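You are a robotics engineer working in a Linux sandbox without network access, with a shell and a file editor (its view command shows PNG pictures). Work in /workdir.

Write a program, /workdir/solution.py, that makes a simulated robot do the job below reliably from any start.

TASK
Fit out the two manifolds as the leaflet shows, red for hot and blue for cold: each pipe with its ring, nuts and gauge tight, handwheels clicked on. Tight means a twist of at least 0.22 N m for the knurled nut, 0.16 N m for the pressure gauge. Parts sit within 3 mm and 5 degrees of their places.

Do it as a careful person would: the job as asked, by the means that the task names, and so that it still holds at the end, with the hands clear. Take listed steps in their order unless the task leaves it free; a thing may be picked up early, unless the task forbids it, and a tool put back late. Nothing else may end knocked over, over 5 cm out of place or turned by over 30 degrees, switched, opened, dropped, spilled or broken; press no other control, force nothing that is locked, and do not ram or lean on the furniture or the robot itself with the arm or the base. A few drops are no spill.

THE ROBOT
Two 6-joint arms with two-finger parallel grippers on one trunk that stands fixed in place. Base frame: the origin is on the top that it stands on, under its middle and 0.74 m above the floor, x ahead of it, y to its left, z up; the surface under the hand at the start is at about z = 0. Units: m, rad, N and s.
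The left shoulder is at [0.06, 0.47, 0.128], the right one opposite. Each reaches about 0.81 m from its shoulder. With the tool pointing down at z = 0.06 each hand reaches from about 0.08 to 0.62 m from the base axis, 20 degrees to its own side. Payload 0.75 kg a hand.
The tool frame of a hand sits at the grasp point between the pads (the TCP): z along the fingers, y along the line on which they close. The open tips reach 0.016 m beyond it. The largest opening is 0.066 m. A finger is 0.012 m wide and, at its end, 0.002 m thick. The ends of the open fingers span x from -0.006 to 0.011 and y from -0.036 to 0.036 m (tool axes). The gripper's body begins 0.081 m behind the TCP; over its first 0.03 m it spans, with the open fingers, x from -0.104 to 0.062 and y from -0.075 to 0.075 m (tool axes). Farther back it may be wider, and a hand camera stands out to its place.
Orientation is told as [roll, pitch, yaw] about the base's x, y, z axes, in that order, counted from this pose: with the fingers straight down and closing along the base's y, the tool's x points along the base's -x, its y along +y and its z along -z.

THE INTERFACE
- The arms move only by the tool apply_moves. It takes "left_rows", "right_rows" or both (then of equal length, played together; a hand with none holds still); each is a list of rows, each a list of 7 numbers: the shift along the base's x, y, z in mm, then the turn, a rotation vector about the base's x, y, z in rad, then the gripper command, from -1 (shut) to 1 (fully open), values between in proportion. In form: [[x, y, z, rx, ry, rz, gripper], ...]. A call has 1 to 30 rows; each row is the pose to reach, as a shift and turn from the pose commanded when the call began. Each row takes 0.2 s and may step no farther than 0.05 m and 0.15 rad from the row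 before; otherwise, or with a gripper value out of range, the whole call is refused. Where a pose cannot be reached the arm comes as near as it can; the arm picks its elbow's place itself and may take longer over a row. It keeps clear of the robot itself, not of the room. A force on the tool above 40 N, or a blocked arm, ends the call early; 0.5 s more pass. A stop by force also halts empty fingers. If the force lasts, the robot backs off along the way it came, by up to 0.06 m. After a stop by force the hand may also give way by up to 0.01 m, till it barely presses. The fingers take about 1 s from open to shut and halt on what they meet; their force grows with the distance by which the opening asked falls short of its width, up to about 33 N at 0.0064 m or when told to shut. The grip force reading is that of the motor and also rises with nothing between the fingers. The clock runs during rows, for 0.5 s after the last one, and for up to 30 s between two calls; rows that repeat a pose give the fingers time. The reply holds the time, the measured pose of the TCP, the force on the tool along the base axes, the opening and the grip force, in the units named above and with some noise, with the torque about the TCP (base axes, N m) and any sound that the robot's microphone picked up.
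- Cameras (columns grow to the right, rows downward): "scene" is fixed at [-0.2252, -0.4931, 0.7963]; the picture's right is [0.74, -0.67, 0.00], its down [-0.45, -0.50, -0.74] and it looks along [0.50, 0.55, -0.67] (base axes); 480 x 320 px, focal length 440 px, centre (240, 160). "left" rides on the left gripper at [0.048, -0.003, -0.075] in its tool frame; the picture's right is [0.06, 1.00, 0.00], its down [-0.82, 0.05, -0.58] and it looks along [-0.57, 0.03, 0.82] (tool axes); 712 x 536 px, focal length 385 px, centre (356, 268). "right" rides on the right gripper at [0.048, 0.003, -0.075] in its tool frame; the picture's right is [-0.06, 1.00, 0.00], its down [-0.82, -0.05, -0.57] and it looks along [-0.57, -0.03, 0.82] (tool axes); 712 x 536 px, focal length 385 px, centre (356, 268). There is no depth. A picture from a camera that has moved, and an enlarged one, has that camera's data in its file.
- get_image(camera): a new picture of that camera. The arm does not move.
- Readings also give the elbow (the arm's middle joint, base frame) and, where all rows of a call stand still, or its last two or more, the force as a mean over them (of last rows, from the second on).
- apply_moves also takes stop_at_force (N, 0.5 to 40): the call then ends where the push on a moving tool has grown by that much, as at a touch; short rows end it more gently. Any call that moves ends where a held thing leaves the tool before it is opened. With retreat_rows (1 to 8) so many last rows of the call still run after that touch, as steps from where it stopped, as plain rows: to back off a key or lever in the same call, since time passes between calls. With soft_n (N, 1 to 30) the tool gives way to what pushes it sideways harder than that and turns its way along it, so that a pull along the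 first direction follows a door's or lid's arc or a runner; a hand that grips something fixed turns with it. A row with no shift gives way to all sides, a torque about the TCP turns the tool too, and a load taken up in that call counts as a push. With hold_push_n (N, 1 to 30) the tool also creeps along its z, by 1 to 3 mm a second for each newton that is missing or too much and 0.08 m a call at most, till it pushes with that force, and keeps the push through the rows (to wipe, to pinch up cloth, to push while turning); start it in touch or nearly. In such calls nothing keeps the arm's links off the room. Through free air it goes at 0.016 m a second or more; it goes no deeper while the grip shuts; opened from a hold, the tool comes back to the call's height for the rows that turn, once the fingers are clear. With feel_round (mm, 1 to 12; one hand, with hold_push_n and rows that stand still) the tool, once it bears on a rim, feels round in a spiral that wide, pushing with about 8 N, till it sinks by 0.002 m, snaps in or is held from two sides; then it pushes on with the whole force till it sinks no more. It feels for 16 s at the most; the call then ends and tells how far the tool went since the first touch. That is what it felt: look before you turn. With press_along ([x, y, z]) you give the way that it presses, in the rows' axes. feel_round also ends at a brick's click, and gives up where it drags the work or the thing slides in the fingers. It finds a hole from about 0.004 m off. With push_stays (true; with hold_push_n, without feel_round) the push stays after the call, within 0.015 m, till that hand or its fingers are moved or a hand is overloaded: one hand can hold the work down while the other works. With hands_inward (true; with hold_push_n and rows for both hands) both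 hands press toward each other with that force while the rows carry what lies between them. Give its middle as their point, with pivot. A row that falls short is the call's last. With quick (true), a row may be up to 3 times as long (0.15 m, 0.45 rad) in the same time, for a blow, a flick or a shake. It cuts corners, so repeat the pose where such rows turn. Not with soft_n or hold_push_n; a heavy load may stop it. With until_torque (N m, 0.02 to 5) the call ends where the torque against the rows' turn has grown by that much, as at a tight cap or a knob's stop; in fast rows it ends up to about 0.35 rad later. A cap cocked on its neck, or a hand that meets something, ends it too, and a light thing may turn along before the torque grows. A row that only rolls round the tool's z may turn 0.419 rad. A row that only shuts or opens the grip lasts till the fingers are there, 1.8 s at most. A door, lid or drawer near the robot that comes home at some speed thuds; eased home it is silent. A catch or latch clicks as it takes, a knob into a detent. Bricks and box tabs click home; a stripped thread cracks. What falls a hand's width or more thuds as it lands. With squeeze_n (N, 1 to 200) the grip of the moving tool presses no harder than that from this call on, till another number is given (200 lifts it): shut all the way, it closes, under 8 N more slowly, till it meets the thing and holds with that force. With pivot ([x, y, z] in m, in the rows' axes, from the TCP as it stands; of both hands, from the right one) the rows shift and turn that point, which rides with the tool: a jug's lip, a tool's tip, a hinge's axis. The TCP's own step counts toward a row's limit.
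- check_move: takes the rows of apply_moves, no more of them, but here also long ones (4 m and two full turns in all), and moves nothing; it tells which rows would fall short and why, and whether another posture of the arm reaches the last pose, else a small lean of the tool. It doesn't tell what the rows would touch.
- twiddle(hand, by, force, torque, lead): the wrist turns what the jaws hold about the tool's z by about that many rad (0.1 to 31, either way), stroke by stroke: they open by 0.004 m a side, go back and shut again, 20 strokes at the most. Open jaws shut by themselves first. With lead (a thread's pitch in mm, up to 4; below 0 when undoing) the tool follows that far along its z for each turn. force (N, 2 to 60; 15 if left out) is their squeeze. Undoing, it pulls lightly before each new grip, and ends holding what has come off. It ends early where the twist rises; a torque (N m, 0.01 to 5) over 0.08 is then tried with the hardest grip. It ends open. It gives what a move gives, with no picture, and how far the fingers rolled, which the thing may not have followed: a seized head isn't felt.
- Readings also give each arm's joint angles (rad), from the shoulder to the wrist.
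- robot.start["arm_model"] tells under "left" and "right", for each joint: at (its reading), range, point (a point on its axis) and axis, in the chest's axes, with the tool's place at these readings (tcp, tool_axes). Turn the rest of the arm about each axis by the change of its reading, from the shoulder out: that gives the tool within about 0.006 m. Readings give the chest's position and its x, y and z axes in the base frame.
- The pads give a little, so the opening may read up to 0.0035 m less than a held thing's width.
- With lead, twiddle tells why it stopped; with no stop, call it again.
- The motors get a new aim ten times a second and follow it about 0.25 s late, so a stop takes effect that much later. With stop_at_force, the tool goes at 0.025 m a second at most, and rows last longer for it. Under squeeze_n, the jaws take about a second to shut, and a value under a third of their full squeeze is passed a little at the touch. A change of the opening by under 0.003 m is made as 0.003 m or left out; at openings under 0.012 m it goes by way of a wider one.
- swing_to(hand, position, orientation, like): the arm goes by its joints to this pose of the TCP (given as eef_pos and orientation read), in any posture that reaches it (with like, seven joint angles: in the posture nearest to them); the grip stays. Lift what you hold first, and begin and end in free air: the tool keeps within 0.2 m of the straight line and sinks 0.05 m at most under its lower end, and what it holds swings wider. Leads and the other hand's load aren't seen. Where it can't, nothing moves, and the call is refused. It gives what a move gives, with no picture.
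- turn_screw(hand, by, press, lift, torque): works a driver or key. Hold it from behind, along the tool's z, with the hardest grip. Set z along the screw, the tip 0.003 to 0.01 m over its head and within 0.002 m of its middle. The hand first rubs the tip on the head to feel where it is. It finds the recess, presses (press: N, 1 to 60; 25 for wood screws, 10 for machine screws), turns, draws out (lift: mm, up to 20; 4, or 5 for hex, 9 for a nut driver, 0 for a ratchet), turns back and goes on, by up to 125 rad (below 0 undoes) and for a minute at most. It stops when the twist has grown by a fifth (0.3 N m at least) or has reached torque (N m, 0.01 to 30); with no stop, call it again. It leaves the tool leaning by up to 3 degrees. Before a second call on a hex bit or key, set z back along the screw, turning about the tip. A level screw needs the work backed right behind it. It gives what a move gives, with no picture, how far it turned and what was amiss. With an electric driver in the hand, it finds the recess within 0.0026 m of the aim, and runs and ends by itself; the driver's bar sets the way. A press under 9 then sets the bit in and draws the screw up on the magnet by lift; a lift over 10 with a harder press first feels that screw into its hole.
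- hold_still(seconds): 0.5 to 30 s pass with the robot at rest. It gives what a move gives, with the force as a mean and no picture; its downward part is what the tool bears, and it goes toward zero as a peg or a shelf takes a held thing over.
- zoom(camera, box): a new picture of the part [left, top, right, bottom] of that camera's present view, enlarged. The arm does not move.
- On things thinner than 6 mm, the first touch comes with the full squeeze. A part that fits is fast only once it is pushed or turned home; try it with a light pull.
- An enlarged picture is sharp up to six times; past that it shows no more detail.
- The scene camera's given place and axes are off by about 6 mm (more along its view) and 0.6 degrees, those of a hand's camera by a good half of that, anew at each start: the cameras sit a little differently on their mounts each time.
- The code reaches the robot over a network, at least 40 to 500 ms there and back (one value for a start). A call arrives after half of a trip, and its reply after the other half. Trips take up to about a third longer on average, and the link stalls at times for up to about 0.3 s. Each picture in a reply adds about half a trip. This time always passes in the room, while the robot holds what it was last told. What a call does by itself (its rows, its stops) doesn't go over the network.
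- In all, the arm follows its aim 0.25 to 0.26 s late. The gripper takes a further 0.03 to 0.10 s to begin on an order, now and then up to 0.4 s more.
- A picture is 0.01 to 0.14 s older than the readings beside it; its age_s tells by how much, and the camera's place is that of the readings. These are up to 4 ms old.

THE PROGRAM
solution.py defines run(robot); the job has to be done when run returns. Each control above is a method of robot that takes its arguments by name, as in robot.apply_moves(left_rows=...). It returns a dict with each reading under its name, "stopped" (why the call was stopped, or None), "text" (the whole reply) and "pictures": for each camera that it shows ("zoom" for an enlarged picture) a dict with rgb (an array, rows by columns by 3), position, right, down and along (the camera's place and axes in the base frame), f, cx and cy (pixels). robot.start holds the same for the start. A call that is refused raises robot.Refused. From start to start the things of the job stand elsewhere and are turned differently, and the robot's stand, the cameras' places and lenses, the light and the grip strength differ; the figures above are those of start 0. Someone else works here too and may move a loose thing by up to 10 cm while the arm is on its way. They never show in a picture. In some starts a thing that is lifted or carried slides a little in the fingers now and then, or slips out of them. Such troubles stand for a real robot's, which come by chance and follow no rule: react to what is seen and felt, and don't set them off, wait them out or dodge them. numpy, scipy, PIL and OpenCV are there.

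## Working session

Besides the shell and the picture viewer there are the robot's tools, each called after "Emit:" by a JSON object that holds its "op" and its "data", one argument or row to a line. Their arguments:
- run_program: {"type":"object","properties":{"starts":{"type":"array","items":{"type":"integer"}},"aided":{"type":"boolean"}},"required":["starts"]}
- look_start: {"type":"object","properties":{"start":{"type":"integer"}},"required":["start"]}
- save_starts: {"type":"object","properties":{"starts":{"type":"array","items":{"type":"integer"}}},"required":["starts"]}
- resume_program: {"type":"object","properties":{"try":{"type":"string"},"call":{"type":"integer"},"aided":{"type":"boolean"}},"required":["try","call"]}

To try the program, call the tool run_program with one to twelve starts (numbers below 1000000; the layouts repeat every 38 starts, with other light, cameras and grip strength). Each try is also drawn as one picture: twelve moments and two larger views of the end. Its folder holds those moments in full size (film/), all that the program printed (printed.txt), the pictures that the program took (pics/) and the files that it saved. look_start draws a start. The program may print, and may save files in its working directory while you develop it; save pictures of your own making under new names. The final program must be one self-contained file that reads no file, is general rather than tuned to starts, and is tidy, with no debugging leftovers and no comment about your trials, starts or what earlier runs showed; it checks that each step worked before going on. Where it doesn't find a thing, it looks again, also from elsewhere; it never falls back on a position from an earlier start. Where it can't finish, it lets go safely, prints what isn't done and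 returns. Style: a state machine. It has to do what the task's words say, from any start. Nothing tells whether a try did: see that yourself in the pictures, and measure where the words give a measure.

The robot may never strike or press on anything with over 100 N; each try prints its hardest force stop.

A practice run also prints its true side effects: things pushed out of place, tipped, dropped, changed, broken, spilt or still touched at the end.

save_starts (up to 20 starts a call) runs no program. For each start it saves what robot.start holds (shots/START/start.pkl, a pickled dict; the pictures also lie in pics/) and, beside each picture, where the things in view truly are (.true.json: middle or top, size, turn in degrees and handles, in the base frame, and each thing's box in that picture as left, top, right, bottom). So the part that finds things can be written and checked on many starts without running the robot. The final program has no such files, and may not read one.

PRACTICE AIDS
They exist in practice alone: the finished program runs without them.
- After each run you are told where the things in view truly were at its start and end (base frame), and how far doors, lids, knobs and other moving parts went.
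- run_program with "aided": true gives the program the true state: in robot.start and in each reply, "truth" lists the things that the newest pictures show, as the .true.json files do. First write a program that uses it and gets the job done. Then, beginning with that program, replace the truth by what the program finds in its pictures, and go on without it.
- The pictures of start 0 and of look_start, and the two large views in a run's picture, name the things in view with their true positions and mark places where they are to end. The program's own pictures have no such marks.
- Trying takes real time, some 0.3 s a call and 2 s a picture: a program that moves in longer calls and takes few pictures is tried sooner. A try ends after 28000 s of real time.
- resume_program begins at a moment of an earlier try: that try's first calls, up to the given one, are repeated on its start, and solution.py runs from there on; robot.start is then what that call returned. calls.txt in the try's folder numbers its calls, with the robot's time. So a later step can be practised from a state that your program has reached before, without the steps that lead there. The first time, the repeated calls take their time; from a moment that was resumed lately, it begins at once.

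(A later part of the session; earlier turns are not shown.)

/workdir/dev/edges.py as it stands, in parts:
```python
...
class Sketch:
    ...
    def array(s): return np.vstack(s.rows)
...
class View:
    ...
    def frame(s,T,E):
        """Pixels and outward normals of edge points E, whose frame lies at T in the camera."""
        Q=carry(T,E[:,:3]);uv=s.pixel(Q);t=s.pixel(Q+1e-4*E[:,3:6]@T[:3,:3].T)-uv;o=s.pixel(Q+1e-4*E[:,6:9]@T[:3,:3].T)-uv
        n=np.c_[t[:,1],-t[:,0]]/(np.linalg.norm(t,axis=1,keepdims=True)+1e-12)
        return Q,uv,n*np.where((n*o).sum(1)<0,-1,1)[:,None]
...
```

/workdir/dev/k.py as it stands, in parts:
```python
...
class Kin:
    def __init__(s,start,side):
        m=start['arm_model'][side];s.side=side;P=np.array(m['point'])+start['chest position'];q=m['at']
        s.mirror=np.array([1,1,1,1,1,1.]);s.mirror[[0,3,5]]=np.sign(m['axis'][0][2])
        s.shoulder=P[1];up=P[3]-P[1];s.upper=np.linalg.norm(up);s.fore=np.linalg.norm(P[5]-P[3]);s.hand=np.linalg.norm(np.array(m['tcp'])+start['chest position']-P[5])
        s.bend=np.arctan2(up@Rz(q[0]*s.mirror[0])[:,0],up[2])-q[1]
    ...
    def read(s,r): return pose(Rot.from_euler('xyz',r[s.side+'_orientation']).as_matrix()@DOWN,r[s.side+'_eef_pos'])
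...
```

View /workdir/v/a.png

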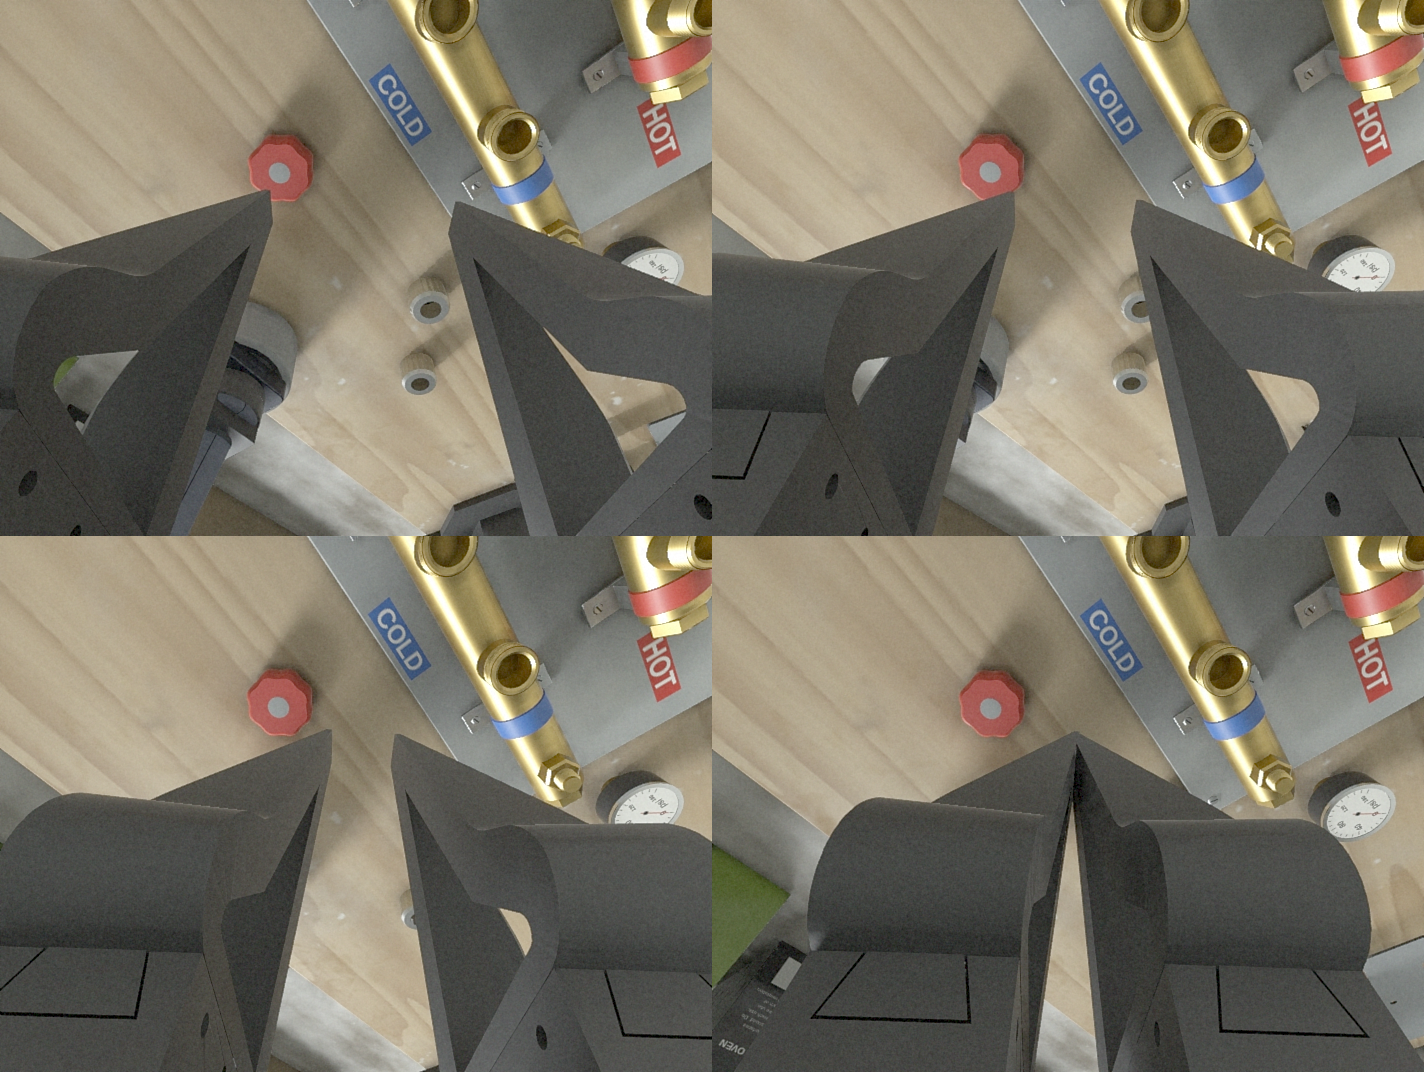

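```bash
mkdir -p /workdir/src; cd /workdir
cat > src/10_geometry.py <<'EOF'
"""Fits out the two manifolds: pipes, rings, nuts, handwheels and last the gauge.

The hand cameras find the manifold plate, which also serves to calibrate the arms, and then the loose parts.
A state machine brings each part to its seat and checks it there. Lengths are in m, angles in rad, forces in N.
"""
import itertools

import cv2
import numpy as np
from scipy.spatial.transform import Rotation

MM = 0.001
X, Y, Z = np.eye(3)
DOWN = np.diag([-1.0, 1.0, -1.0])


# ---------------------------------------------------------------- geometry

def norm(v):
    return np.linalg.norm(v, axis=-1)


def unit(v):
    return v / (norm(v)[..., None] + 1e-12)


def wrap(angle):
    return (angle + np.pi) % (2 * np.pi) - np.pi


def about_z(angle):
    c, s = np.cos(angle), np.sin(angle)
    return np.array([[c, -s, 0], [s, c, 0], [0, 0, 1]])


def about_y(angle):
    c, s = np.cos(angle), np.sin(angle)
    return np.array([[c, 0, s], [0, 1, 0], [-s, 0, c]])


def turn(vector):
    return Rotation.from_rotvec(vector).as_matrix()


def rotvec(matrix):
    return Rotation.from_matrix(matrix).as_rotvec()


def pose(axes=np.eye(3), at=(0, 0, 0)):
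    T = np.eye(4)
    T[:3, :3], T[:3, 3] = axes, at
    return T


def inverse(T):
    return pose(T[:3, :3].T, -T[:3, :3].T @ T[:3, 3])


def carry(T, points):
    return np.asarray(points) @ T[:3, :3].T + T[:3, 3]


def shifted(T, by):
    return pose(T[:3, :3], T[:3, 3] + by)


def nudge(step):
    """The pose that a shift and a rotation vector, six numbers in all, stand for."""
    return pose(turn(step[3:]), step[:3])


def gap(A, B):
    """The nudge that leads from pose A to pose B, in A's axes."""
    T = inverse(A) @ B
    return np.r_[T[:3, 3], rotvec(T[:3, :3])]


def lever(T):
    """Turns a nudge of a frame that lies at T into the same motion, told as a nudge of the outer frame."""
    R = T[:3, :3]
    return np.block([[R, np.cross(T[:3, 3], R.T).T], [np.zeros((3, 3)), R]])


def lean(axis):
    return np.arccos(np.clip(axis[2], -1, 1))


def align(a, b):
    """The smallest rotation that takes direction a to direction b."""
    axis = np.cross(a, b) + 1e-9 * np.cross(a, (0.3, 0.5, 0.8))
    return turn(unit(axis * 1e6) * np.arccos(np.clip(a @ b, -1, 1)))


def grid(*ranges):
    return np.stack(np.meshgrid(*ranges, indexing='ij'), -1).reshape(-1, len(ranges))


EOF
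cat > src/20_vision.py <<'EOF'
# ---------------------------------------------------------------- shapes and pictures

BLUE, RED, GOLD, LIGHT, DARK, COOL, ANY = range(7)


def hues(rgb):
    """How much there is of each of the colours BLUE to COOL, nearly whatever the light's strength."""
    r, g, b = np.moveaxis(rgb, -1, 0)
    total = r + g + b + 25
    light = 0.3 * np.log(total)
    return np.stack([(b - r) / total, (r - g) / total, 1.5 * (g - b) / total, light, -light, 1.5 * (b - r) / total])


def hidden(points, eye, rods, slack=0.4 * MM):
    """Which of the points the solid rods (end, end, radius) hide from the eye."""
    covered = np.zeros(len(points), bool)
    rays = eye - points
    for a, b, radius in rods:
        length = norm(b - a)
        axis = (b - a) / length
        height, climb = (points - a) @ axis, rays @ axis + 1e-12
        off, drift = points - a - height[:, None] * axis, rays - climb[:, None] * axis
        enter, leave = (slack - height) / climb, (length - slack - height) / climb
        first, last = np.maximum(np.minimum(enter, leave), 0), np.minimum(np.maximum(enter, leave), 1)
        nearest = np.clip(-(off * drift).sum(1) / ((drift * drift).sum(1) + 1e-12), first, last)
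        covered |= (first < last) & (norm(off + nearest[:, None] * drift) < radius - slack)
    return covered


class Shape:
    """A thing's edges, as rows: place, tangent, the way to the side with less of a colour, and that colour."""

    def __init__(self):
        self.fixed, self.cones, self.rods = np.zeros((0, 10)), [], []

    @staticmethod
    def rows(places, tangents, outward, colour):
        return np.c_[places, np.broadcast_to(tangents, places.shape), np.broadcast_to(outward, places.shape),
                     np.full(len(places), colour)]

    def line(self, a, b, outward, colour, count):
        places = np.linspace(a, b, 2 * count + 1)[1::2]
        self.fixed = np.r_[self.fixed, self.rows(places, unit(np.subtract(b, a)), outward, colour)]

    def circle(self, centre, axis, radius, colour, count, outward=(1, 0)):
        """The outward direction is given as its parts along the radius and along the axis."""
        angles = (np.arange(count) + 0.5) * 2 * np.pi / count
        radial = np.c_[np.cos(angles), np.sin(angles), 0 * angles] @ align(Z, axis).T
        self.fixed = np.r_[self.fixed, self.rows(centre + radius * radial, np.cross(axis, radial),
                                                 outward[0] * radial + outward[1] * axis, colour)]

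    def panel(self, x0, x1, y0, y1, z, colour, spacing):
        corners = np.array([(x0, y0, z), (x1, y0, z), (x1, y1, z), (x0, y1, z)])
        for a, b in zip(corners, np.roll(corners, -1, 0)):
            self.line(a, b, np.cross(unit(b - a), Z), colour, int(norm(b - a) / spacing))

    def flanks(self, a, b, radius, colour, count):
        self.cones.append((np.array(a, float), np.array(b, float), radius, colour, count))

    def rod(self, a, b, radius):
        self.rods.append((np.array(a, float), np.array(b, float), radius))

    def edges(self, eye, rods=()):
        """The edge points that show from the eye."""
        found = [self.fixed]
        for a, b, radius, colour, count in self.cones:
            axis = unit(b - a)
            toward = eye - a - axis * ((eye - a) @ axis)
            near = min(radius / (norm(toward) + 1e-9), 1)
            for side in (1, -1):
                out = near * unit(toward) + side * np.sqrt(1 - near * near) * np.cross(axis, unit(toward))
                found.append(self.rows(np.linspace(a, b, 2 * count + 1)[1::2] + radius * out, axis, out, colour))
        found = np.vstack(found)
        return found[~hidden(found[:, :3], eye, self.rods + list(rods))]


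def moved_rods(T, rods):
    return [(carry(T, a), carry(T, b), radius) for a, b, radius in rods]


class Fit:
    """A shape's pose in the camera, what the picture tells of it, and the share of its edges that were found."""

    def __init__(self, T, certainty, found, expected):
        self.T, self.certainty, self.found, self.share = T, certainty, found, found / max(expected, 1)


class View:
    """One picture. 'free' marks the pixels that the fingers leave open."""

    def __init__(self, picture, balance=1.0):
        self.rgb = (picture['rgb'] * balance).astype(np.float32)
        self.f, self.centre = picture['f'], np.array([picture['cx'], picture['cy']]) - 0.5
        axes = np.array([picture['right'], picture['down'], picture['along']]).T
        self.given = pose(Rotation.from_matrix(axes).as_matrix(), picture['position'])
        self.free = np.ones(self.rgb.shape[:2], np.uint8)

    def pixel(self, points):
        return points[..., :2] / np.maximum(points[..., 2:], 1e-3) * self.f + self.centre

    def ray(self, pixels):
        return np.concatenate([(pixels - self.centre) / self.f, np.ones(np.shape(pixels)[:-1] + (1,))], -1)

    @staticmethod
    def sample(image, pixels):
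        """The image's values at the nearest pixels; zero outside it."""
        u, v = np.moveaxis(np.round(np.clip(pixels, -9, 9999)).astype(int), -1, 0)
        height, width = image.shape[:2]
        inside = (u > 2) & (u < width - 3) & (v > 2) & (v < height - 3)
        values = image[v.clip(0, height - 1), u.clip(0, width - 1)]
        return values * (inside if image.ndim == 2 else inside[..., None])

    def sees(self, pixels):
        return self.sample(self.free, pixels) > 0

    def project(self, T, edges):
        """Camera points, pixels and outward normals in the picture of edges whose frame lies at T."""
        points = carry(T, edges[:, :3])
        pixels = self.pixel(points)
        along, out = (self.pixel(points + 1e-4 * edges[:, k:k + 3] @ T[:3, :3].T) - pixels for k in (3, 6))
        normals = unit(np.c_[along[:, 1], -along[:, 0]])
        return points, pixels, normals * np.where((normals * out).sum(1) < 0, -1, 1)[:, None]

    def probe(self, pixels, normals, colours, reach):
        """For each pixel, the offset along its normal of the best edge of its colour, and that edge's strength."""
        steps = np.arange(-np.ceil(reach) - 3, reach + 3.01, 0.5)
        places = pixels[:, None] + steps[:, None] * normals[:, None]
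        aside = np.c_[-normals[:, 1], normals[:, 0]][:, None]
        strips = sum(cv2.remap(self.rgb, (places + k * aside).astype(np.float32), None, cv2.INTER_LINEAR,
                               borderMode=cv2.BORDER_REPLICATE) for k in (-1.2, 0, 1.2)) / 3
        levels = hues(strips)
        drops = levels[..., 3:-7] - levels[..., 7:-3]
        drops = np.concatenate([drops, np.sqrt((drops[:4] ** 2).sum(0))[None]])
        rows = np.arange(len(pixels))
        drop = drops[colours.astype(int), rows]
        peaks = np.zeros_like(drop)
        peaks[:, 1:-1] = drop[:, 1:-1] * ((drop[:, 1:-1] >= drop[:, :-2]) & (drop[:, 1:-1] > drop[:, 2:]))
        best = np.argmax(np.minimum(peaks, 0.1 + 0.3 * peaks) * np.exp(-(steps[5:-5] / reach) ** 2), 1)
        window = strips[rows[:, None], best[:, None] + np.arange(11)]
        before = window[:, :3].mean(1, keepdims=True)
        change = window[:, 8:].mean(1, keepdims=True) - before
        passed = ((window[:, 3:8] - before) * change).sum(-1) / ((change ** 2).sum(-1) + 1e-6)
        return steps[best + 5] + 1.25 - 0.5 * passed.clip(-0.1, 1.1).sum(1), peaks[rows, best]

    def fit(self, shape, T, spread, reaches=(8, 6, 4, 3, 2, 2), rods=(), start=None):
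        """Fits a shape that is thought to lie at T in the camera. The columns of 'spread' are its likely nudges."""
        z = np.zeros(spread.shape[1]) if start is None else start
        for reach in reaches:
            now = T @ nudge(spread @ z)
            edges = shape.edges(inverse(now)[:3, 3], rods)
            points, pixels, normals = self.project(now, edges)
            seen = self.sees(pixels) & (points[:, 2] > 0.02)
            if seen.sum() < 6:
                return Fit(T, np.zeros((6, 6)), 0, 0)
            edges, points, normals = edges[seen], points[seen], normals[seen]
            offsets, strengths = self.probe(pixels[seen], normals, edges[:, 9], reach)
            weights = np.clip(strengths / 0.06 - 0.4, 0, 1) / (1 + (offsets / (0.3 * reach)) ** 2)
            slopes = np.c_[normals, -(normals * points[:, :2]).sum(1) / points[:, 2]] * self.f / points[:, 2:]
            slopes = slopes @ now[:3, :3]
            J = np.c_[slopes, np.cross(edges[:, :3], slopes)]
            certainty = J.T @ (J * weights[:, None])
            z = z + np.linalg.solve(spread.T @ certainty @ spread + np.eye(len(z)),
                                    1.2 * (spread.T @ (J.T @ (weights * offsets)) - z))
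        return Fit(T @ nudge(spread @ z), certainty, ((abs(offsets) < 1.2) & (strengths > 0.035)).sum(), len(edges))

    def paint(self, colour):
        """A map of the pixels that clearly have that colour."""
        levels = hues(cv2.blur(self.rgb, (3, 3)))
        if colour == GOLD:
            return ((levels[GOLD] > 0.27) & (levels[RED] < 0.16)).astype(np.float32) * self.free
        return (levels[colour] > (0.1 if colour == BLUE else 0.27)).astype(np.float32) * self.free


EOF
cat > src/30_fixture.py <<'EOF'
# ---------------------------------------------------------------- the plate with its manifolds, in its own frame

PLATE_HALF, PLATE_TOP = (0.095, 0.16), 0.012
TUBE_X, TUBE_Z, TUBE_RADIUS = {BLUE: -0.046, RED: 0.046}, 0.0424, 0.0157
TUBE_END, BANDS = {BLUE: -0.135, RED: -0.07}, {BLUE: (0.066, -0.076), RED: (0.066, -0.058)}
LABELS = {BLUE: (-0.091, -0.075, -0.027, 0.023), RED: (0.0383, 0.0543, -0.142, -0.092)}
PORT_Y, PORT_TOP = (0.03, -0.035), 0.0789
STEM_Y, STEM_TOP = 0.1, 0.0934
NIPPLE_Y, NIPPLE_TOP = -0.115, 0.0784


def manifold_shape():
    shape = Shape()
    shape.panel(-PLATE_HALF[0], PLATE_HALF[0], -PLATE_HALF[1], PLATE_HALF[1], PLATE_TOP, COOL, 8 * MM)
    for colour, x in TUBE_X.items():
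        def on_tube(y, z=TUBE_Z):
            return np.array([x, y, z])

        shape.panel(*LABELS[colour], PLATE_TOP, colour, 4 * MM)
        shape.rod(on_tube(TUBE_END[colour] - 0.012), on_tube(0.125), TUBE_RADIUS)
        shape.rod(on_tube(0.123), on_tube(0.136), 0.021)
        shape.rod(on_tube(0.13), on_tube(0.16), 0.0107)
        shape.flanks(on_tube(0.138), on_tube(0.156), 0.0107, RED, 4)
        stops = (0.127, *BANDS[colour], TUBE_END[colour] - 0.009)
        for high, low in zip(stops, stops[1:]):
            if high - low > 0.03:
                shape.flanks(on_tube(high - 0.009), on_tube(low + 0.009), TUBE_RADIUS, GOLD, int((high - low) / 0.006))
        for y, side in itertools.product(BANDS[colour], (1, -1)):
            shape.circle(on_tube(y + side * 0.00725), Y, 0.0159, colour, 24, (0, side))
        for y in PORT_Y:
            shape.circle(on_tube(y, PORT_TOP), Z, 0.0083, DARK, 24)
            shape.rod(on_tube(y), on_tube(y, PORT_TOP), 0.012)
        shape.circle(on_tube(STEM_Y, STEM_TOP), Z, 0.0034, ANY, 12)
        shape.rod(on_tube(STEM_Y), on_tube(STEM_Y, 0.074), 0.016)
        shape.rod(on_tube(STEM_Y), on_tube(STEM_Y, STEM_TOP), 0.0045)
    nipple = np.array([TUBE_X[BLUE], NIPPLE_Y, NIPPLE_TOP])
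    shape.circle(nipple, Z, 0.0053, ANY, 16)
    shape.rod(nipple - 0.03 * Z, nipple - 0.008 * Z, 0.011)
    shape.rod(nipple - 0.03 * Z, nipple, 0.0055)
    return shape


def manifold_patches():
    """Places on the plate that have a telling colour."""
    patches = {GOLD: np.vstack([grid([x], np.linspace(TUBE_END[colour], 0.125, 9), [TUBE_Z])
                                for colour, x in TUBE_X.items()])}
    for colour, x in TUBE_X.items():
        x0, x1, y0, y1 = LABELS[colour]
        patches[colour] = np.r_[grid([x - 0.006, x + 0.006], BANDS[colour], [TUBE_Z + 0.008]),
                                grid([(x0 + x1) / 2], [y0 + 0.01, y1 - 0.01], [PLATE_TOP])]
    return patches


MANIFOLDS, PATCHES = manifold_shape(), manifold_patches()


class ColourMatch:
    """Rates poses of the plate by how near its coloured patches come to pixels of their colours."""

    def __init__(self, view):
        self.view = view
        self.distances = {colour: cv2.distanceTransform(1 - view.paint(colour).astype(np.uint8), cv2.DIST_L2, 3)
                          for colour in PATCHES}

    def rate(self, axes, origins, blur):
        total = 0
        for colour, places in PATCHES.items():
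            pixels = self.view.pixel(np.einsum('nij,pj->npi', axes, places) + origins[:, None])
            near = 1 / (1 + (self.view.sample(self.distances[colour], pixels) / blur) ** 2)
            total = total + np.where(self.view.sees(pixels), near, 0.3).mean(1) / len(PATCHES)
        return total

    def anywhere(self, table, count=3):
        """The best few poses on the table, whose frame lies at 'table' in the camera."""
        places = grid(np.arange(0.1, 0.7, 0.012), np.arange(-0.7, 0.7, 0.012), [0])
        yaws = np.arange(0, 2 * np.pi, np.pi / 24)
        rates = np.array([self.rate((table[:3, :3] @ about_z(yaw))[None], carry(table, places), 14) for yaw in yaws])
        return [table @ pose(about_z(yaws[k]), places[rates[k].argmax()]) for k in np.argsort(-rates.max(1))[:count]]

    def refine(self, T, spread):
        """Homes in on the best mix of the spread's nudges by drawing ever narrower samples."""
        random = np.random.default_rng(0)
        mean, cover = np.zeros(6), np.eye(6) * 2
        for blur in np.geomspace(20, 2, 14):
            z = random.multivariate_normal(mean, cover, 600)
            steps = z @ spread.T
            rates = self.rate(T[:3, :3] @ turn(steps[:, 3:]), carry(T, steps[:, :3]), blur) - 0.002 * norm(z) ** 2
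            best = z[np.argsort(-rates)[:50]]
            mean, cover = best.mean(0), 0.3 * cover + 0.9 * np.cov(best.T)
        return mean


EOF
cat > src/40_arm.py <<'EOF'
# ---------------------------------------------------------------- arms

FINGER_TIP = np.array([[9, 0, 15.56], [-1.48, -0.09, 15.54]]) * MM
FINGER_INNER = np.array([[-1.48, -0.09, 15.54], [-23.12, 6.01, -43.45]]) * MM
FINGER_OUTER = np.array([[7.84, 1.64, 17.37], [15.97, 18.78, -22.67]]) * MM
FULL_OPENING = 0.066


class HandCamera:
    """Knows where the camera sits on its gripper; the fingers' edges in a picture tell that."""

    def __init__(self, side, picture, tool, opening):
        view, sign = View(picture), 1 if side == 'left' else -1
        self.given = pose(tool[:3, :3].T @ view.given[:3, :3], (0.048, -0.00285 * sign, -0.0754))
        self.given_shift = view.given[:3, 3] - (tool @ self.given)[:3, 3]
        self.balance = np.ones(3)
        right, along = unit(np.array([0.06 * sign, 0.998, 0])), unit(np.array([-0.574, 0.0345 * sign, 0.818]))
        axes = Rotation.from_matrix(np.array([right, np.cross(along, right), along]).T).as_matrix()
        self.mount = self.measure_mount(view, inverse(pose(axes, self.given[:3, 3])), opening)

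    @staticmethod
    def measure_mount(view, tool, opening):
        fingers = Shape()
        for side in (1, -1):
            for edge, outward, count, ends in ((FINGER_TIP, Y * side, 8, (0.15, 0.85)),
                                               (FINGER_INNER, Y * side, 30, (0.03, 1)), (FINGER_OUTER, -X, 30, (0.04, 1))):
                a, b = (edge + Y * opening / 2) * (1, side, 1)
                fingers.line(a + ends[0] * (b - a), a + ends[1] * (b - a), outward, LIGHT, count)
        points, _, normals = view.project(tool, fingers.fixed)
        light = cv2.GaussianBlur(np.log(view.rgb.sum(2) + 25), (0, 0), 1.5)
        slopes = np.dstack([cv2.Sobel(light, -1, 1, 0), cv2.Sobel(light, -1, 0, 1)]) / 8
        shifts = grid(*[np.arange(-7, 7.1, 0.7) * MM] * 3)
        pixels = view.pixel(points + (shifts @ tool[:3, :3].T)[:, None])
        best = shifts[np.clip(-(view.sample(slopes, pixels) * normals).sum(-1), -0.05, 0.1).sum(1).argmax()]
        spread = lever(inverse(tool)) @ np.diag([5 * MM] * 3 + [0.01] * 3)
        start = np.linalg.solve(spread, np.r_[best, 0, 0, 0])
        return inverse(view.fit(fingers, tool, spread, (5, 4, 3, 2, 2, 2, 2), start=start).T)

    def read_tool(self, view):
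        """The tool's pose as the motors read it when the picture was taken."""
        return shifted(view.given, -self.given_shift) @ inverse(self.given)

    def mask_fingers(self, view, opening):
        shoulder = FINGER_OUTER[0] + 0.7 * (FINGER_OUTER[1] - FINGER_OUTER[0])
        root = FINGER_INNER[0] + 1.3 * (FINGER_INNER[1] - FINGER_INNER[0])
        outline = np.array([root, *FINGER_TIP[::-1], FINGER_OUTER[0], shoulder, shoulder + 0.2 * Y, root + 0.2 * Y])
        for side in (1, -1):
            pixels = view.pixel(carry(inverse(self.mount), (outline + Y * opening / 2) * (1, side, 1)))
            cv2.fillPoly(view.free, [np.round(pixels).astype(np.int32)], 0)
        view.free = cv2.erode(view.free, np.ones((9, 9), np.uint8))


class Arm:
    """One arm. Poses are true ones; joint angles are as read, mirrored so that both arms have the same formulas.

    'errors' holds what the readings miss: six joint offsets, the sag of four joints and the shoulder's shift.
    'aim' is the commanded joint angles; friction leaves each joint behind its aim by a lag that is learnt.
    """
    ERROR_SPREAD = np.array([0.025, 0.03, 0.03, 0.06, 0.06, 0.06, 0.05, 0.08, 0.15, 0.15, 0.003, 0.003, 0.003])
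    LOW, HIGH = np.array([-2.9, -1.7, 0.25, -1.3, -1.7, -2.95]), np.array([2.9, 1.12, 3.0, 1.3, 2.12, 2.95])
    LAGS = np.array([[-2.5, 2, -1, -2.5, -4, -3.5], [2.5, 0, 12, 2.7, 3.5, 3]]) / 1000
    LAG_PER_REACH = 0.086

    def __init__(self, robot, side):
        self.robot, self.side = robot, side
        model, chest = robot.start['arm_model'][side], np.array(robot.start['chest position'])
        points, at = np.array(model['point']) + chest, model['at']
        self.shoulder, upper = points[1], points[3] - points[1]
        self.lengths = norm(upper), norm(points[5] - points[3]), norm(model['tcp'] + chest - points[5])
        self.crook = np.arctan2(upper @ about_z(at[0] * np.sign(model['axis'][0][2]))[:, 0], upper[2]) - at[1]
        self.errors, self.slack, self.slack_at = np.zeros(13), np.zeros(6), np.zeros(6)
        self.lags, self.doubt = self.LAGS.copy(), np.tile(np.diag([0, 2.0, 2.0]) ** 2, (6, 1, 1))
        self.grip = 1.0
        self.take(robot.start)
        self.lose_aim()
        self.camera = HandCamera(side, robot.start['pictures'][side], self.forward(self.q), self.opening)

    # -- kinematics

    def chain(self, q):
        """Each joint's place and axis, and the tool's pose."""
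        heading = about_z(q[0])
        forearm = heading @ about_y(q[1] + q[2])
        rolled = forearm @ about_z(q[3])
        axes = rolled @ about_y(q[4]) @ about_z(q[5])
        elbow = self.shoulder + self.lengths[0] * (heading @ about_y(q[1] + self.crook))[:, 2]
        wrist = elbow + self.lengths[1] * forearm[:, 2]
        return (np.array([self.shoulder, self.shoulder, elbow, wrist, wrist, wrist]),
                np.array([Z, heading[:, 1], heading[:, 1], forearm[:, 2], rolled[:, 1], axes[:, 2]]),
                pose(axes, wrist + self.lengths[2] * axes[:, 2]))

    def forward(self, q):
        return self.chain(q)[2]

    def backward(self, T):
        upper, fore, hand = self.lengths
        wrist = T[:3, 3] - hand * T[:3, 2] - self.shoulder
        bend = np.arccos(np.clip((wrist @ wrist - upper ** 2 - fore ** 2) / (2 * upper * fore), -1, 1))
        rise = np.arctan2(norm(wrist[:2]), wrist[2]) - np.arctan2(fore * np.sin(bend), upper + fore * np.cos(bend))
        heading = np.arctan2(wrist[1], wrist[0])
        W = (about_z(heading) @ about_y(rise + bend)).T @ T[:3, :3]
        flip = 1 if W[0, 2] >= 0 else -1
        return np.array([heading, rise - self.crook, bend + self.crook, np.arctan2(flip * W[1, 2], flip * W[0, 2]),
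                         flip * np.arccos(np.clip(W[2, 2], -1, 1)), np.arctan2(flip * W[2, 1], -flip * W[2, 0])])

    def modelled(self, q):
        """The tool's pose by the error model, and how each of the errors nudges it."""
        places, axes, tool = self.chain(q)
        masses = places[3] + np.outer([0.3, 0.4, 1, 1], carry(tool, (-0.01, 0, -0.1)) - places[3])
        torques = (np.cross(masses - places[1:5], -Z) * axes[1:5]).sum(1) - (0.35, 0.25, 0, 0)
        places, axes, tool = self.chain(q + self.errors[:6] + np.r_[0, self.errors[6:10] * torques, 0])
        turns = np.c_[np.cross(axes, tool[:3, 3] - places) @ tool[:3, :3], axes @ tool[:3, :3]]
        effects = np.r_[turns, turns[1:5] * torques[:, None], np.c_[tool[:3, :3], np.zeros((3, 3))]]
        return shifted(tool, self.errors[10:]), effects.T

    def tool(self, q=None):
        """The tool's true pose: the model's, with what the last sight of the plate nearby left unexplained."""
        q = self.q if q is None else q
        return self.modelled(q)[0] @ nudge(self.slack * np.exp(-(norm(q - self.slack_at) / 0.7) ** 2))

    def joints(self, T):
        q = wanted = self.backward(T)
        for _ in range(4):
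            q = q + wrap(wanted - self.backward(self.tool(q)))
        return q

    def reaches(self, T, margin=0.0):
        q = self.backward(T) - self.errors[:6]
        return bool(np.all((q > self.LOW + margin) & (q < self.HIGH - margin))) and q[2] > self.crook + 0.3 + margin

    # -- motion

    def take(self, reply):
        axes = Rotation.from_euler('xyz', reply[self.side + '_orientation']).as_matrix() @ DOWN
        self.q = self.backward(pose(axes, reply[self.side + '_eef_pos']))
        self.opening = reply[self.side + '_grip_width']
        return reply

    def band(self, q):
        """How far each joint trails its aim when it rises and when it falls."""
        reach = norm((self.chain(q)[0][3] - self.shoulder)[:2])
        return self.lags + np.outer([0, 1], [0, self.LAG_PER_REACH * reach, 0, 0, 0, 0])

    def lose_aim(self):
        self.aim = self.q - self.band(self.q).mean(0)
        self.doubt[:, 0, 0] += np.array([8, 20, 15, 8, 8, 8]) ** 2

    def learn(self, goal, travel):
        """A Kalman filter for each joint's unknown aim and its two lags, in mrad."""
        for joint in np.flatnonzero(abs(travel) > 0.015):
            seen = np.array([1, travel[joint] > 0, travel[joint] < 0], float)
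            doubt = self.doubt[joint] + np.diag([0.3, 0.3, 0.3])
            gain = doubt @ seen / (seen @ doubt @ seen + 2.0 ** 2)
            change = gain * (self.q[joint] - goal[joint])
            self.aim[joint] += change[0]
            self.lags[:, joint] += change[1:]
            self.doubt[joint] = doubt - np.outer(gain, seen @ doubt)

    def send(self, aims, **options):
        """Commands joint aims, a row each, with more rows put in where a step would be too long."""
        poses = [self.forward(self.aim)]
        for a, b in zip([self.aim] + aims, aims):
            step = gap(poses[-1], self.forward(b))
            count = int(max(norm(step[:3]) / 0.046, norm(step[3:]) / 0.14)) + 1
            poses += [self.forward(q) for q in np.linspace(a, b, count + 1)[1:]]
        for first in range(0, len(poses) - 1, 30):
            origin = poses[first]
            rows = [[*((T[:3, 3] - origin[:3, 3]) / MM).tolist(), *rotvec(T[:3, :3] @ origin[:3, :3].T).tolist(), self.grip]
                    for T in poses[first + 1:first + 31]]
            reply = self.take(self.robot.apply_moves(**{self.side + '_rows': rows}, **options))
            if reply['stopped']:
                break
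        self.aim = aims[-1].copy()
        if reply['stopped'] or 'hold_push_n' in options:
            self.lose_aim()
        return reply

    def follow(self, path, rest=False, **options):
        """Moves through joint angles, aiming beyond them by the lags. With 'rest' it then takes the strain off."""
        q, aim, travel, aims = self.q, self.aim, np.zeros(6), []
        for goal in path:
            rising, falling = self.band(goal)
            step = np.where(abs(goal - q) > 0.0008, goal - q, 0)
            aim = np.where(step > 0, goal - rising, np.where(step < 0, goal - falling, aim))
            q, travel = q + step, np.where(step * travel < 0, step, travel + step)
            aims.append(aim)
        if rest:
            aims += [aim, aim, aim + (q - self.band(q).mean(0) - aim) * (0, 0.6, 0.5, 0, 0, 0)]
        reply = self.send(aims, **options)
        if not reply['stopped'] and not options:
            self.learn(q, travel)
        return reply

    def straight(self, T, pace=0.03, since=None):
        """The joint path along a straight line to T, at 'pace' a row and slower at its end."""
        q = self.q if since is None else since
        start, end = self.tool(q), self.joints(T)
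        count = int(max(norm(T[:3, 3] - start[:3, 3]) / pace, abs(end - q).max() / 0.13)) + 1
        shares = np.r_[np.arange(1, count), count - 0.25, count] / count
        swing = rotvec(T[:3, :3] @ start[:3, :3].T)
        return [self.joints(pose(turn(swing * share) @ start[:3, :3], start[:3, 3] + share * (T[:3, 3] - start[:3, 3])))
                for share in shares]

    def glide(self, T, pace=0.03, **options):
        return self.follow(self.straight(T, pace), **options)

    def settle(self, T, point=np.zeros(3), within=0.6 * MM):
        """Brings a point that rides with the tool to where it is with the tool at T, by a few small moves."""
        for _ in range(4):
            miss = carry(self.tool(), point) - carry(T, point)
            if norm(miss * (1, 1, 0.3)) < within:
                break
            self.glide(T)

    def set_opening(self, opening, **options):
        self.grip = float(np.clip(2 * opening / FULL_OPENING - 1, -1, 1))
        return self.send([self.aim], **options)

    def look(self):
        view = View(self.robot.get_image(camera=self.side)['pictures'][self.side], self.camera.balance)
        self.camera.mask_fingers(view, self.opening)
        self.q = self.backward(self.camera.read_tool(view))
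        view.arm, view.q = self, self.q
        return view


def eye_of(view):
    """The true pose of the camera that took a picture."""
    return view.arm.tool(view.q) @ view.arm.camera.mount


EOF
cat > src/50_survey.py <<'EOF'
# ---------------------------------------------------------------- calibration

class Calibration:
    """Finds the plate's pose and both arms' errors from every sight of the plate so far."""
    UNEXPLAINED = np.diag([0.5 * MM] * 3 + [0.002] * 3) ** 2

    def __init__(self, arms):
        self.arms, self.sights, self.place = arms, [], None
        self.spread = np.r_[0.2, 0.2, 1, np.tile(Arm.ERROR_SPREAD, len(arms))]
        self.cover = np.diag(self.spread ** 2)

    @property
    def plate(self):
        return pose(about_z(self.place[2]), (*self.place[:2], 0))

    def predict(self, arm, q):
        """The tool's pose in the plate's frame, and how each of the unknowns nudges it."""
        tool, effects = arm.modelled(q)
        tool = inverse(self.plate) @ tool
        J = np.zeros((6, len(self.spread)))
        J[:, :3] = -lever(inverse(tool))[:, [0, 1, 5]] @ about_z(-self.place[2])
        first = 3 + 13 * self.arms.index(arm)
        J[:, first:first + 13] = effects
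        return tool, J

    def solve(self):
        for _ in range(3):
            values = np.r_[0, 0, 0, np.concatenate([arm.errors for arm in self.arms])]
            H, pull = np.diag(self.spread ** -2.0), -values / self.spread ** 2
            for arm, q, seen, certainty in self.sights:
                tool, J = self.predict(arm, q)
                miss = gap(tool, seen)
                weighed = J.T @ certainty / (1 + miss @ certainty @ miss / 40)
                H, pull = H + weighed @ J, pull + weighed @ miss
            self.cover = np.linalg.inv(H)
            step = self.cover @ pull
            self.place = self.place + step[:3]
            for k, arm in enumerate(self.arms):
                arm.errors = arm.errors + step[3 + 13 * k:16 + 13 * k]

    def doubt(self, arm, q):
        """The covariance of the tool's nudge against the plate."""
        J = self.predict(arm, q)[1]
        return J @ self.cover @ J.T + self.UNEXPLAINED

    def search(self, view):
        """Looks for the plate all over a picture."""
        match = ColourMatch(view)
        eye = eye_of(view)
        fits = []
        for T in match.anywhere(inverse(eye)):
            spread = np.diag([0.015, 0.015, 0.015, 0.08, 0.08, 0.08])
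            fits.append(view.fit(MANIFOLDS, T, spread, (8, 8, 6, 6, 4, 4, 3, 2, 2), start=match.refine(T, spread)))
        return max(fits, key=lambda fit: fit.found * fit.share)

    def track(self, view, rods):
        """Looks for the plate where it should be."""
        tool = self.predict(view.arm, view.q)[0]
        T = inverse(tool @ view.arm.camera.mount)
        spread = 2 * lever(tool) @ np.linalg.cholesky(self.doubt(view.arm, view.q))
        fit = view.fit(MANIFOLDS, T, spread, (10, 8, 6, 4, 3, 2, 2), rods)
        if 0 < fit.share < 0.6:
            start = ColourMatch(view).refine(T, spread)
            other = view.fit(MANIFOLDS, T, spread, (8, 8, 6, 6, 4, 4, 3, 2, 2), rods, start)
            fit = max(fit, other, key=lambda f: f.found * f.share)
        return fit

    def sight(self, view, rods=()):
        """Learns from the plate in a picture; 'rods' are what may hide it. Tells whether it was seen."""
        arm = view.arm
        fit = self.search(view) if self.place is None else self.track(view, rods)
        known = any(sight[0] is arm for sight in self.sights)
        if fit.share < 0.5 or fit.found < (50 if known else 150):
            return False
        loose = np.diag([0.01] * 3 + [0.05] * 3)
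        fit = view.fit(MANIFOLDS, fit.T, loose, (2, 2, 1.5), rods)
        seen = inverse(arm.camera.mount @ fit.T)
        if self.place is None:
            plate = eye_of(view) @ fit.T
            self.place = np.r_[plate[:2, 3], np.arctan2(plate[1, 0], plate[0, 0])]
        to_tool = lever(inverse(seen))
        cover = to_tool @ np.linalg.inv(fit.certainty / 3 + np.linalg.inv(4 * loose ** 2)) @ to_tool.T
        certainty = np.linalg.inv(cover + self.UNEXPLAINED)
        self.sights.append((arm, view.q, seen, certainty))
        self.solve()
        arm.slack = self.UNEXPLAINED @ certainty @ gap(self.predict(arm, view.q)[0], seen)
        arm.slack_at = view.q
        return True


EOF
cat > dev/lib.py <<'EOF'
import glob,pickle,sys,os,json,time
for _f in sorted(glob.glob('/workdir/src/[0-8]*.py')): exec(compile(open(_f).read(),_f,'exec'),globals())
np.set_printoptions(precision=2,suppress=True,linewidth=200)
def show(view,items=(),gamma=.7):
    im=(255*(view.rgb.clip(0,255)/255)**gamma).astype(np.uint8);im[view.free==0]//=2
    for shape,T,*rest in items:
        E=shape.edges(inverse(T)[:3,3],rest[0] if rest else ());Q,uv,n=view.project(T,E)
        for u in uv[view.sees(uv)]: cv2.circle(im,tuple(np.round(u*8).astype(int)),6,(0,255,0),-1,cv2.LINE_AA,3)
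    return im
def sheet(ims,cols=2,name='a',scale=1):
    h=max(i.shape[0] for i in ims);w=max(i.shape[1] for i in ims)
    ims=[np.pad(i,((0,h-i.shape[0]),(0,w-i.shape[1]),(0,0))) for i in ims];ims+=[ims[0]*0]*(-len(ims)%cols)
    im=np.vstack([np.hstack(ims[i:i+cols]) for i in range(0,len(ims),cols)])
    if scale!=1: im=cv2.resize(im,None,fx=scale,fy=scale,interpolation=cv2.INTER_AREA if scale<1 else cv2.INTER_CUBIC)
    cv2.imwrite(f'/workdir/v/{name}.png',im[...,::-1])
MD=np.array([1000]*3+[57.3]*3)
EOF
cat > dev/t1.py <<'EOF'
from lib import *
D=pickle.load(open('/workdir/runs/007_start0/data.pkl','rb'))
class R: start=D['start']
arms=[Arm(R,s) for s in ('left','right')];cal=Calibration(arms);ims=[];V=[]
for l in D['log']:
    a=arms[l['hand']=='right'];a.take(l['r']);v=View(l['p']['pictures'][a.side]);a.camera.mask_fingers(v,a.opening);v.arm=a;v.q=a.backward(a.camera.read_tool(v))
    t=time.time();before=None if cal.place is None else cal.predict(a,v.q)[0];ok=cal.sight(v);V.append(v)
    print(a.side,ok,round(time.time()-t,2),(v.q-a.q)*1000,gap(before,cal.sights[-1][2])*MD if ok and before is not None else '',a.slack*MD)
    if cal.place is not None: ims.append(show(v,[(MANIFOLDS,inverse(eye_of(v))@cal.plate)]))
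print(cal.place*1000,[a.errors*1000 for a in arms])
sheet([ims[i] for i in (0,5,16,-3)])
EOF
cd dev; python3 t1.py
```

```text
left True 0.59 [ 0.34  1.24 -2.19 -0.85  1.09  1.27]  [ 0. -0.  0. -0. -0. -0.]
left True 0.04 [ 1.01  1.63 -1.85 -0.42  1.48  2.76] [ 0.87 -0.45  0.04  0.02 -0.06 -0.11] [ 0.07 -0.    0.02  0.01 -0.01 -0.04]
left True 0.04 [ 0.56  1.34 -2.97 -0.38  3.62  1.79] [ 1.59  0.1   0.75 -0.03 -0.05  0.01] [ 0.07  0.03  0.05 -0.01 -0.02  0.01]
left True 0.04 [ 0.76 -0.03  0.48  0.12 -0.61  1.91] [-0.69 -0.36 -0.28  0.02 -0.04 -0.1 ] [-0.17 -0.13 -0.08  0.02 -0.02 -0.05]
left True 0.04 [ 0.5   0.93 -1.35 -0.49  0.47  1.67] [ 0.06 -0.68 -1.25  0.09 -0.14 -0.06] [-0.15 -0.15 -0.7   0.05 -0.06 -0.04]
left True 0.04 [ 0.93  1.17 -0.33 -1.67  0.7   1.28] [ 0.02 -0.43 -0.43 -0.06 -0.05 -0.04] [-0.06 -0.2  -0.25 -0.01 -0.03 -0.02]
left True 0.05 [ 0.81  0.22 -1.24 -1.89  1.95  2.08] [-0.17 -0.09  0.04 -0.02  0.09 -0.05] [-0.09 -0.05  0.05 -0.    0.04 -0.03]
left True 0.05 [ 0.16  0.63 -0.99 -1.56  1.54  0.72] [0.21 0.44 0.15 0.05 0.07 0.01] [0.16 0.21 0.12 0.02 0.04 0.  ]
left True 0.05 [ 0.37  2.16 -3.45 -0.82  4.06  1.41] [ 0.16  0.54 -0.84  0.08  0.01  0.03] [ 0.17  0.27 -0.55  0.03 -0.01  0.01]
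left True 0.05 [ 0.25  2.82 -4.16 -1.29  4.54  0.84] [ 0.22  0.37 -0.73  0.09  0.06  0.09] [ 0.15  0.04 -0.35  0.02  0.01  0.04]
left True 0.05 [ 0.19  0.51 -1.36  0.82  1.19  0.25] [ 0.6   0.51  0.4   0.19 -0.14  0.08] [ 0.28  0.16  0.27  0.06 -0.03  0.04]
left True 0.05 [ 0.13  0.07 -0.42  0.7   1.81  0.21] [ 0.42  0.25  0.23  0.24 -0.06  0.12] [ 0.19 -0.03  0.15  0.1  -0.01  0.08]
left True 0.04 [-0.21  1.51 -1.55  1.04  2.48  0.76] [ 0.82  0.42 -0.44  0.26 -0.18  0.08] [ 0.28 -0.02 -0.2   0.06 -0.01  0.02]
left True 0.04 [-0.09  0.75 -0.07  0.05  0.52  0.  ] [ 0.83 -1.    1.78  0.53 -0.41 -0.08] [-0.08 -0.83 -0.05  0.15 -0.05  0.01]
left True 0.05 [-0.75  1.03 -1.65 -0.42  2.05 -0.18] [ 1.08 -0.19 -0.76  0.14 -0.03  0.23] [ 0.45 -0.16 -0.51  0.03 -0.    0.1 ]
left True 0.05 [ 0.42 -0.65  0.93 -1.29  0.44  1.61] [0.63 0.16 0.19 0.11 0.2  0.04] [ 0.28 -0.    0.17  0.04  0.06  0.  ]
left True 0.05 [ 1.97  0.81 -1.22 -3.16 -0.61  5.8 ] [ 1.38  1.24  1.18 -0.38  0.29  0.08] [ 0.61  0.59  0.38 -0.12  0.12  0.03]
left True 0.05 [ 2.14  2.78 -1.07 -4.57  0.15  5.77] [-1.    1.   -0.44 -0.18 -0.16 -0.  ] [-0.48  0.74 -0.15 -0.11 -0.04 -0.01]
left True 0.05 [ 1.5   0.19 -0.1  -1.15  0.66  2.96] [ 0.82 -0.12  1.28 -0.27 -0.02 -0.11] [ 0.57  0.22  0.78 -0.1   0.08 -0.03]
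left True 0.05 [ 0.43  1.62 -3.28 -1.23  4.21  1.11] [ 0.06  0.78 -1.63 -0.07 -0.07  0.05] [-0.17  0.35 -0.73 -0.05 -0.14 -0.02]
left True 0.05 [-0.63  0.9  -0.12  0.19  0.52  1.02] [-0.18 -0.96 -0.63 -0.14 -0.54  0.  ] [-0.35 -0.19 -0.82  0.08 -0.32  0.02]
left True 0.05 [-0.41  1.78 -1.95  0.18  1.48  0.14] [ 0.79 -0.23  0.47  0.41 -0.14  0.06] [ 0.26 -0.61 -0.28  0.17  0.    0.05]
right True 0.14 [ 0.22 -0.26  0.22 -0.42 -2.68 -0.02] [-19.28  -5.79   4.13   6.58  -1.1   -4.27] [-0.04  0.05 -0.02  0.02  0.01 -0.  ]
right True 0.06 [ 0.27 -1.36  2.52  1.32 -5.26 -0.38] [ 0.11 -0.99 -0.88  0.03  0.31  0.06] [ 0.12 -0.17 -0.08  0.02  0.07  0.03]
right True 0.06 [ 0.86  0.91 -2.42  0.82 -0.26  0.45] [-0.77 -1.47 -1.79 -0.07  0.06  0.05] [-0.12 -0.35 -0.17 -0.01  0.03  0.04]
right True 0.06 [ 0.01  1.11 -1.65  1.3  -0.59 -1.26] [ 0.39 -0.68 -0.3  -0.03 -0.01  0.05] [ 0.11 -0.32 -0.13 -0.01 -0.01  0.02]
right True 0.06 [ 0.27 -0.32  0.39 -0.55 -1.35  0.89] [ 0.72 -0.81  0.72 -0.17  0.04  0.  ] [ 0.3  -0.33  0.38 -0.03  0.03  0.03]
right True 0.06 [-0.95  0.09 -1.16  3.93 -1.47 -0.89] [-1.3  -0.54 -1.65  0.11  0.14 -0.03] [-0.41 -0.17 -0.65  0.05 -0.01 -0.02]
right True 0.06 [-0.71 -0.4   0.57  4.26 -0.81 -1.68] [-1.01 -1.26 -1.46  0.2   0.06 -0.  ] [-0.37 -0.37 -0.54  0.08 -0.07  0.03]
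[314.64  88.45  -1.47] [array([-19.85,   2.05,   7.08,  59.44,  -1.7 , -47.6 ,  13.4 , -88.66,  -1.83,  52.99,   0.19,  -4.65,  -0.31]), array([  32.57,   10.03,    2.54, -112.7 ,    3.4 ,  -24.76,    3.56,   30.99,  146.22,   25.82,   -0.19,    4.65,    0.28])]
```

```bash
cd /workdir
cat >> dev/lib.py <<'EOF'
class Logged:
    """Dev wrapper: numbers the calls and streams them to log.pkl."""
    def __init__(s,robot,n=0):
        s.r=robot;s.n=n;s.start=robot.start;s.Refused=robot.Refused;s.f=open('log.pkl','wb');s.last=robot.start;s.truth=robot.start.get('truth');s.put('start',{},robot.start)
    def put(s,name,kw,rep):
        if isinstance(rep,dict) and rep.get('pictures'):
            rep={**rep,'pictures':{k:{**p,'rgb':cv2.imencode('.png',p['rgb'],[cv2.IMWRITE_PNG_COMPRESSION,1])[1]} for k,p in rep['pictures'].items()}}
        pickle.dump((s.n,name,kw,rep),s.f);s.f.flush()
    def __getattr__(s,name):
        def call(**kw):
            s.n+=1
            try: rep=getattr(s.r,name)(**kw)
            except s.Refused as e: s.put(name,kw,str(e));raise
            s.put(name,kw,rep)
            if 'time' in rep and 'left_eef_pos' in rep: s.last=rep
            if rep.get('truth'): s.truth=rep['truth']
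            return rep
        return call
def readlog(path,pics=True):
    f=open(path if path.endswith('.pkl') else glob.glob(f'/workdir/runs/{path}*/log.pkl')[0],'rb')
    while True:
        try: n,name,kw,rep=pickle.load(f)
        except EOFError: return
        if pics and isinstance(rep,dict):
            for p in (rep.get('pictures') or {}).values(): p['rgb']=cv2.imdecode(p['rgb'],1)
        yield n,name,kw,rep
class _P(pickle.Pickler):
    def persistent_id(s,o): return 'robot' if isinstance(o,(Logged,Replay)) else None
def save(obj,robot,tag=''):
    os.makedirs('states',exist_ok=True);_P(open(f'states/{robot.n:04d}.pkl','wb')).dump(obj);print(f'[saved {robot.n} {tag}]')
def load(run,n,robot):
    class U(pickle.Unpickler):
        def persistent_load(s,i): return robot
    return U(open(glob.glob(f'/workdir/runs/{run}*/states/{n:04d}.pkl')[0],'rb')).load()
class Replay:
    class Refused(Exception): pass
    def __init__(s,run,n=0):
        s.it=readlog(run);s.n,_,_,s.start=next(s.it);s.last=s.start
        while s.n<n: s.n,_,_,s.last=next(s.it)
    def __getattr__(s,name):
        def call(**kw):
            s.n,nm,k,rep=next(s.it);assert nm==name,(s.n,nm,name)
            if isinstance(rep,str): raise s.Refused(rep)
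            if rep.get('truth'): s.truth=rep['truth']
            return rep
        return call
def down(p,yaw=0,tilt=0,toward=0): return pose(turn(-tilt*about_z(toward)@Y)@about_z(yaw)@DOWN,p)
def travel(a,T,h=.2,**kw):
    now=a.tool();path=[];q=a.q
    if now[2,3]<h-.005: path+=a.straight(shifted(now,Z*(h-now[2,3])));q=path[-1]
    over=shifted(T,Z*max(0,h-T[2,3]));e=a.joints(over);n=int(abs((e-q)/[.09,.09,.1,.13,.13,.13]).max())+1
    path+=list(np.linspace(q,e,n+1)[1:])
    if T[2,3]<h: path+=a.straight(T,since=e)
    else: path+=[e]
    return a.follow(path,**kw)
def say(r,keys=('left_wrist_force','left_wrist_torque','left_grip_width','left_gripper_force')):
    t=r['text'];print('   |',' / '.join(l for l in t.split('\n') if not l.startswith(('left_','right_','chest','time')))[:600],[r[k] for k in keys],'t',r['time'])
EOF
cat > solution.py <<'EOF'
import sys;sys.path.insert(0,'/workdir/dev')
from lib import *
def run(robot):
    robot=Logged(robot);truth=robot.truth
    arms=[Arm(robot,s) for s in ('left','right')];cal=Calibration(arms);a=arms[0];views=[]
    def sight(T=None):
        v=a.look();before=None if cal.place is None else cal.predict(a,v.q)[0];ok=cal.sight(v)
        print(robot.n,ok,'innov',gap(before,cal.sights[-1][2])*MD if ok and before is not None else '','slack',a.slack*MD,'miss',gap(T,a.tool())*MD if T is not None else '');return v
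    travel(a,down((.24,.2,.3)),.3,rest=True);sight()
    P=cal.plate
    for p,yaw in (((-.03,0,.2),0),((0,-.03,.17),-1.57),((0,.03,.17),-3.0),((0,.03,.17),-2.2),((0,0,.17),-.8),((-.046,.03,.15),0),((0,0,.17),.8),((0,0,.17),1.57),((.046,.03,.15),0),((.046,-.035,.15),0)):
        T=down(carry(P,p),yaw);travel(a,T,.15,rest=True);sight(T)
    print(cal.place*1000,a.errors*1000,a.lags*1000)
    save((arms,cal,truth),robot)
    done=set()
    for t in truth:
        c=np.array(t['centre'])
        if t['name'] in ('pipe stub','copper ring','knurled nut','valve handwheel','pressure gauge') and t['name'] not in done:
            yaw=np.arctan2(c[1]-.47,c[0]-.06);T=down((c[0],c[1],t['foot_top_z'][1]+.035),yaw,.2 if norm(c[:2]-(.06,.47))>.55 else 0,yaw)
            if not a.reaches(T) or not a.reaches(shifted(T,Z*.1)) or c[0]>.47 or norm(c[:2]-(.06,.47))<.2: continue
            done.add(t['name']);travel(a,T,.17,rest=True);v=a.look();u=v.pixel(carry(inverse(eye_of(v)),c));print(t['name'],robot.n,u,gap(T,a.tool())*MD)
            w=60 if t['name']=='copper ring' else 100
            robot.zoom(camera='left',box=[int(u[0]-w*4/3),max(0,int(u[1]-w)),int(u[0]+w*4/3),max(0,int(u[1]-w))+2*w])
    save((arms,cal,truth),robot)
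EOF
```

```text
(no output)
```

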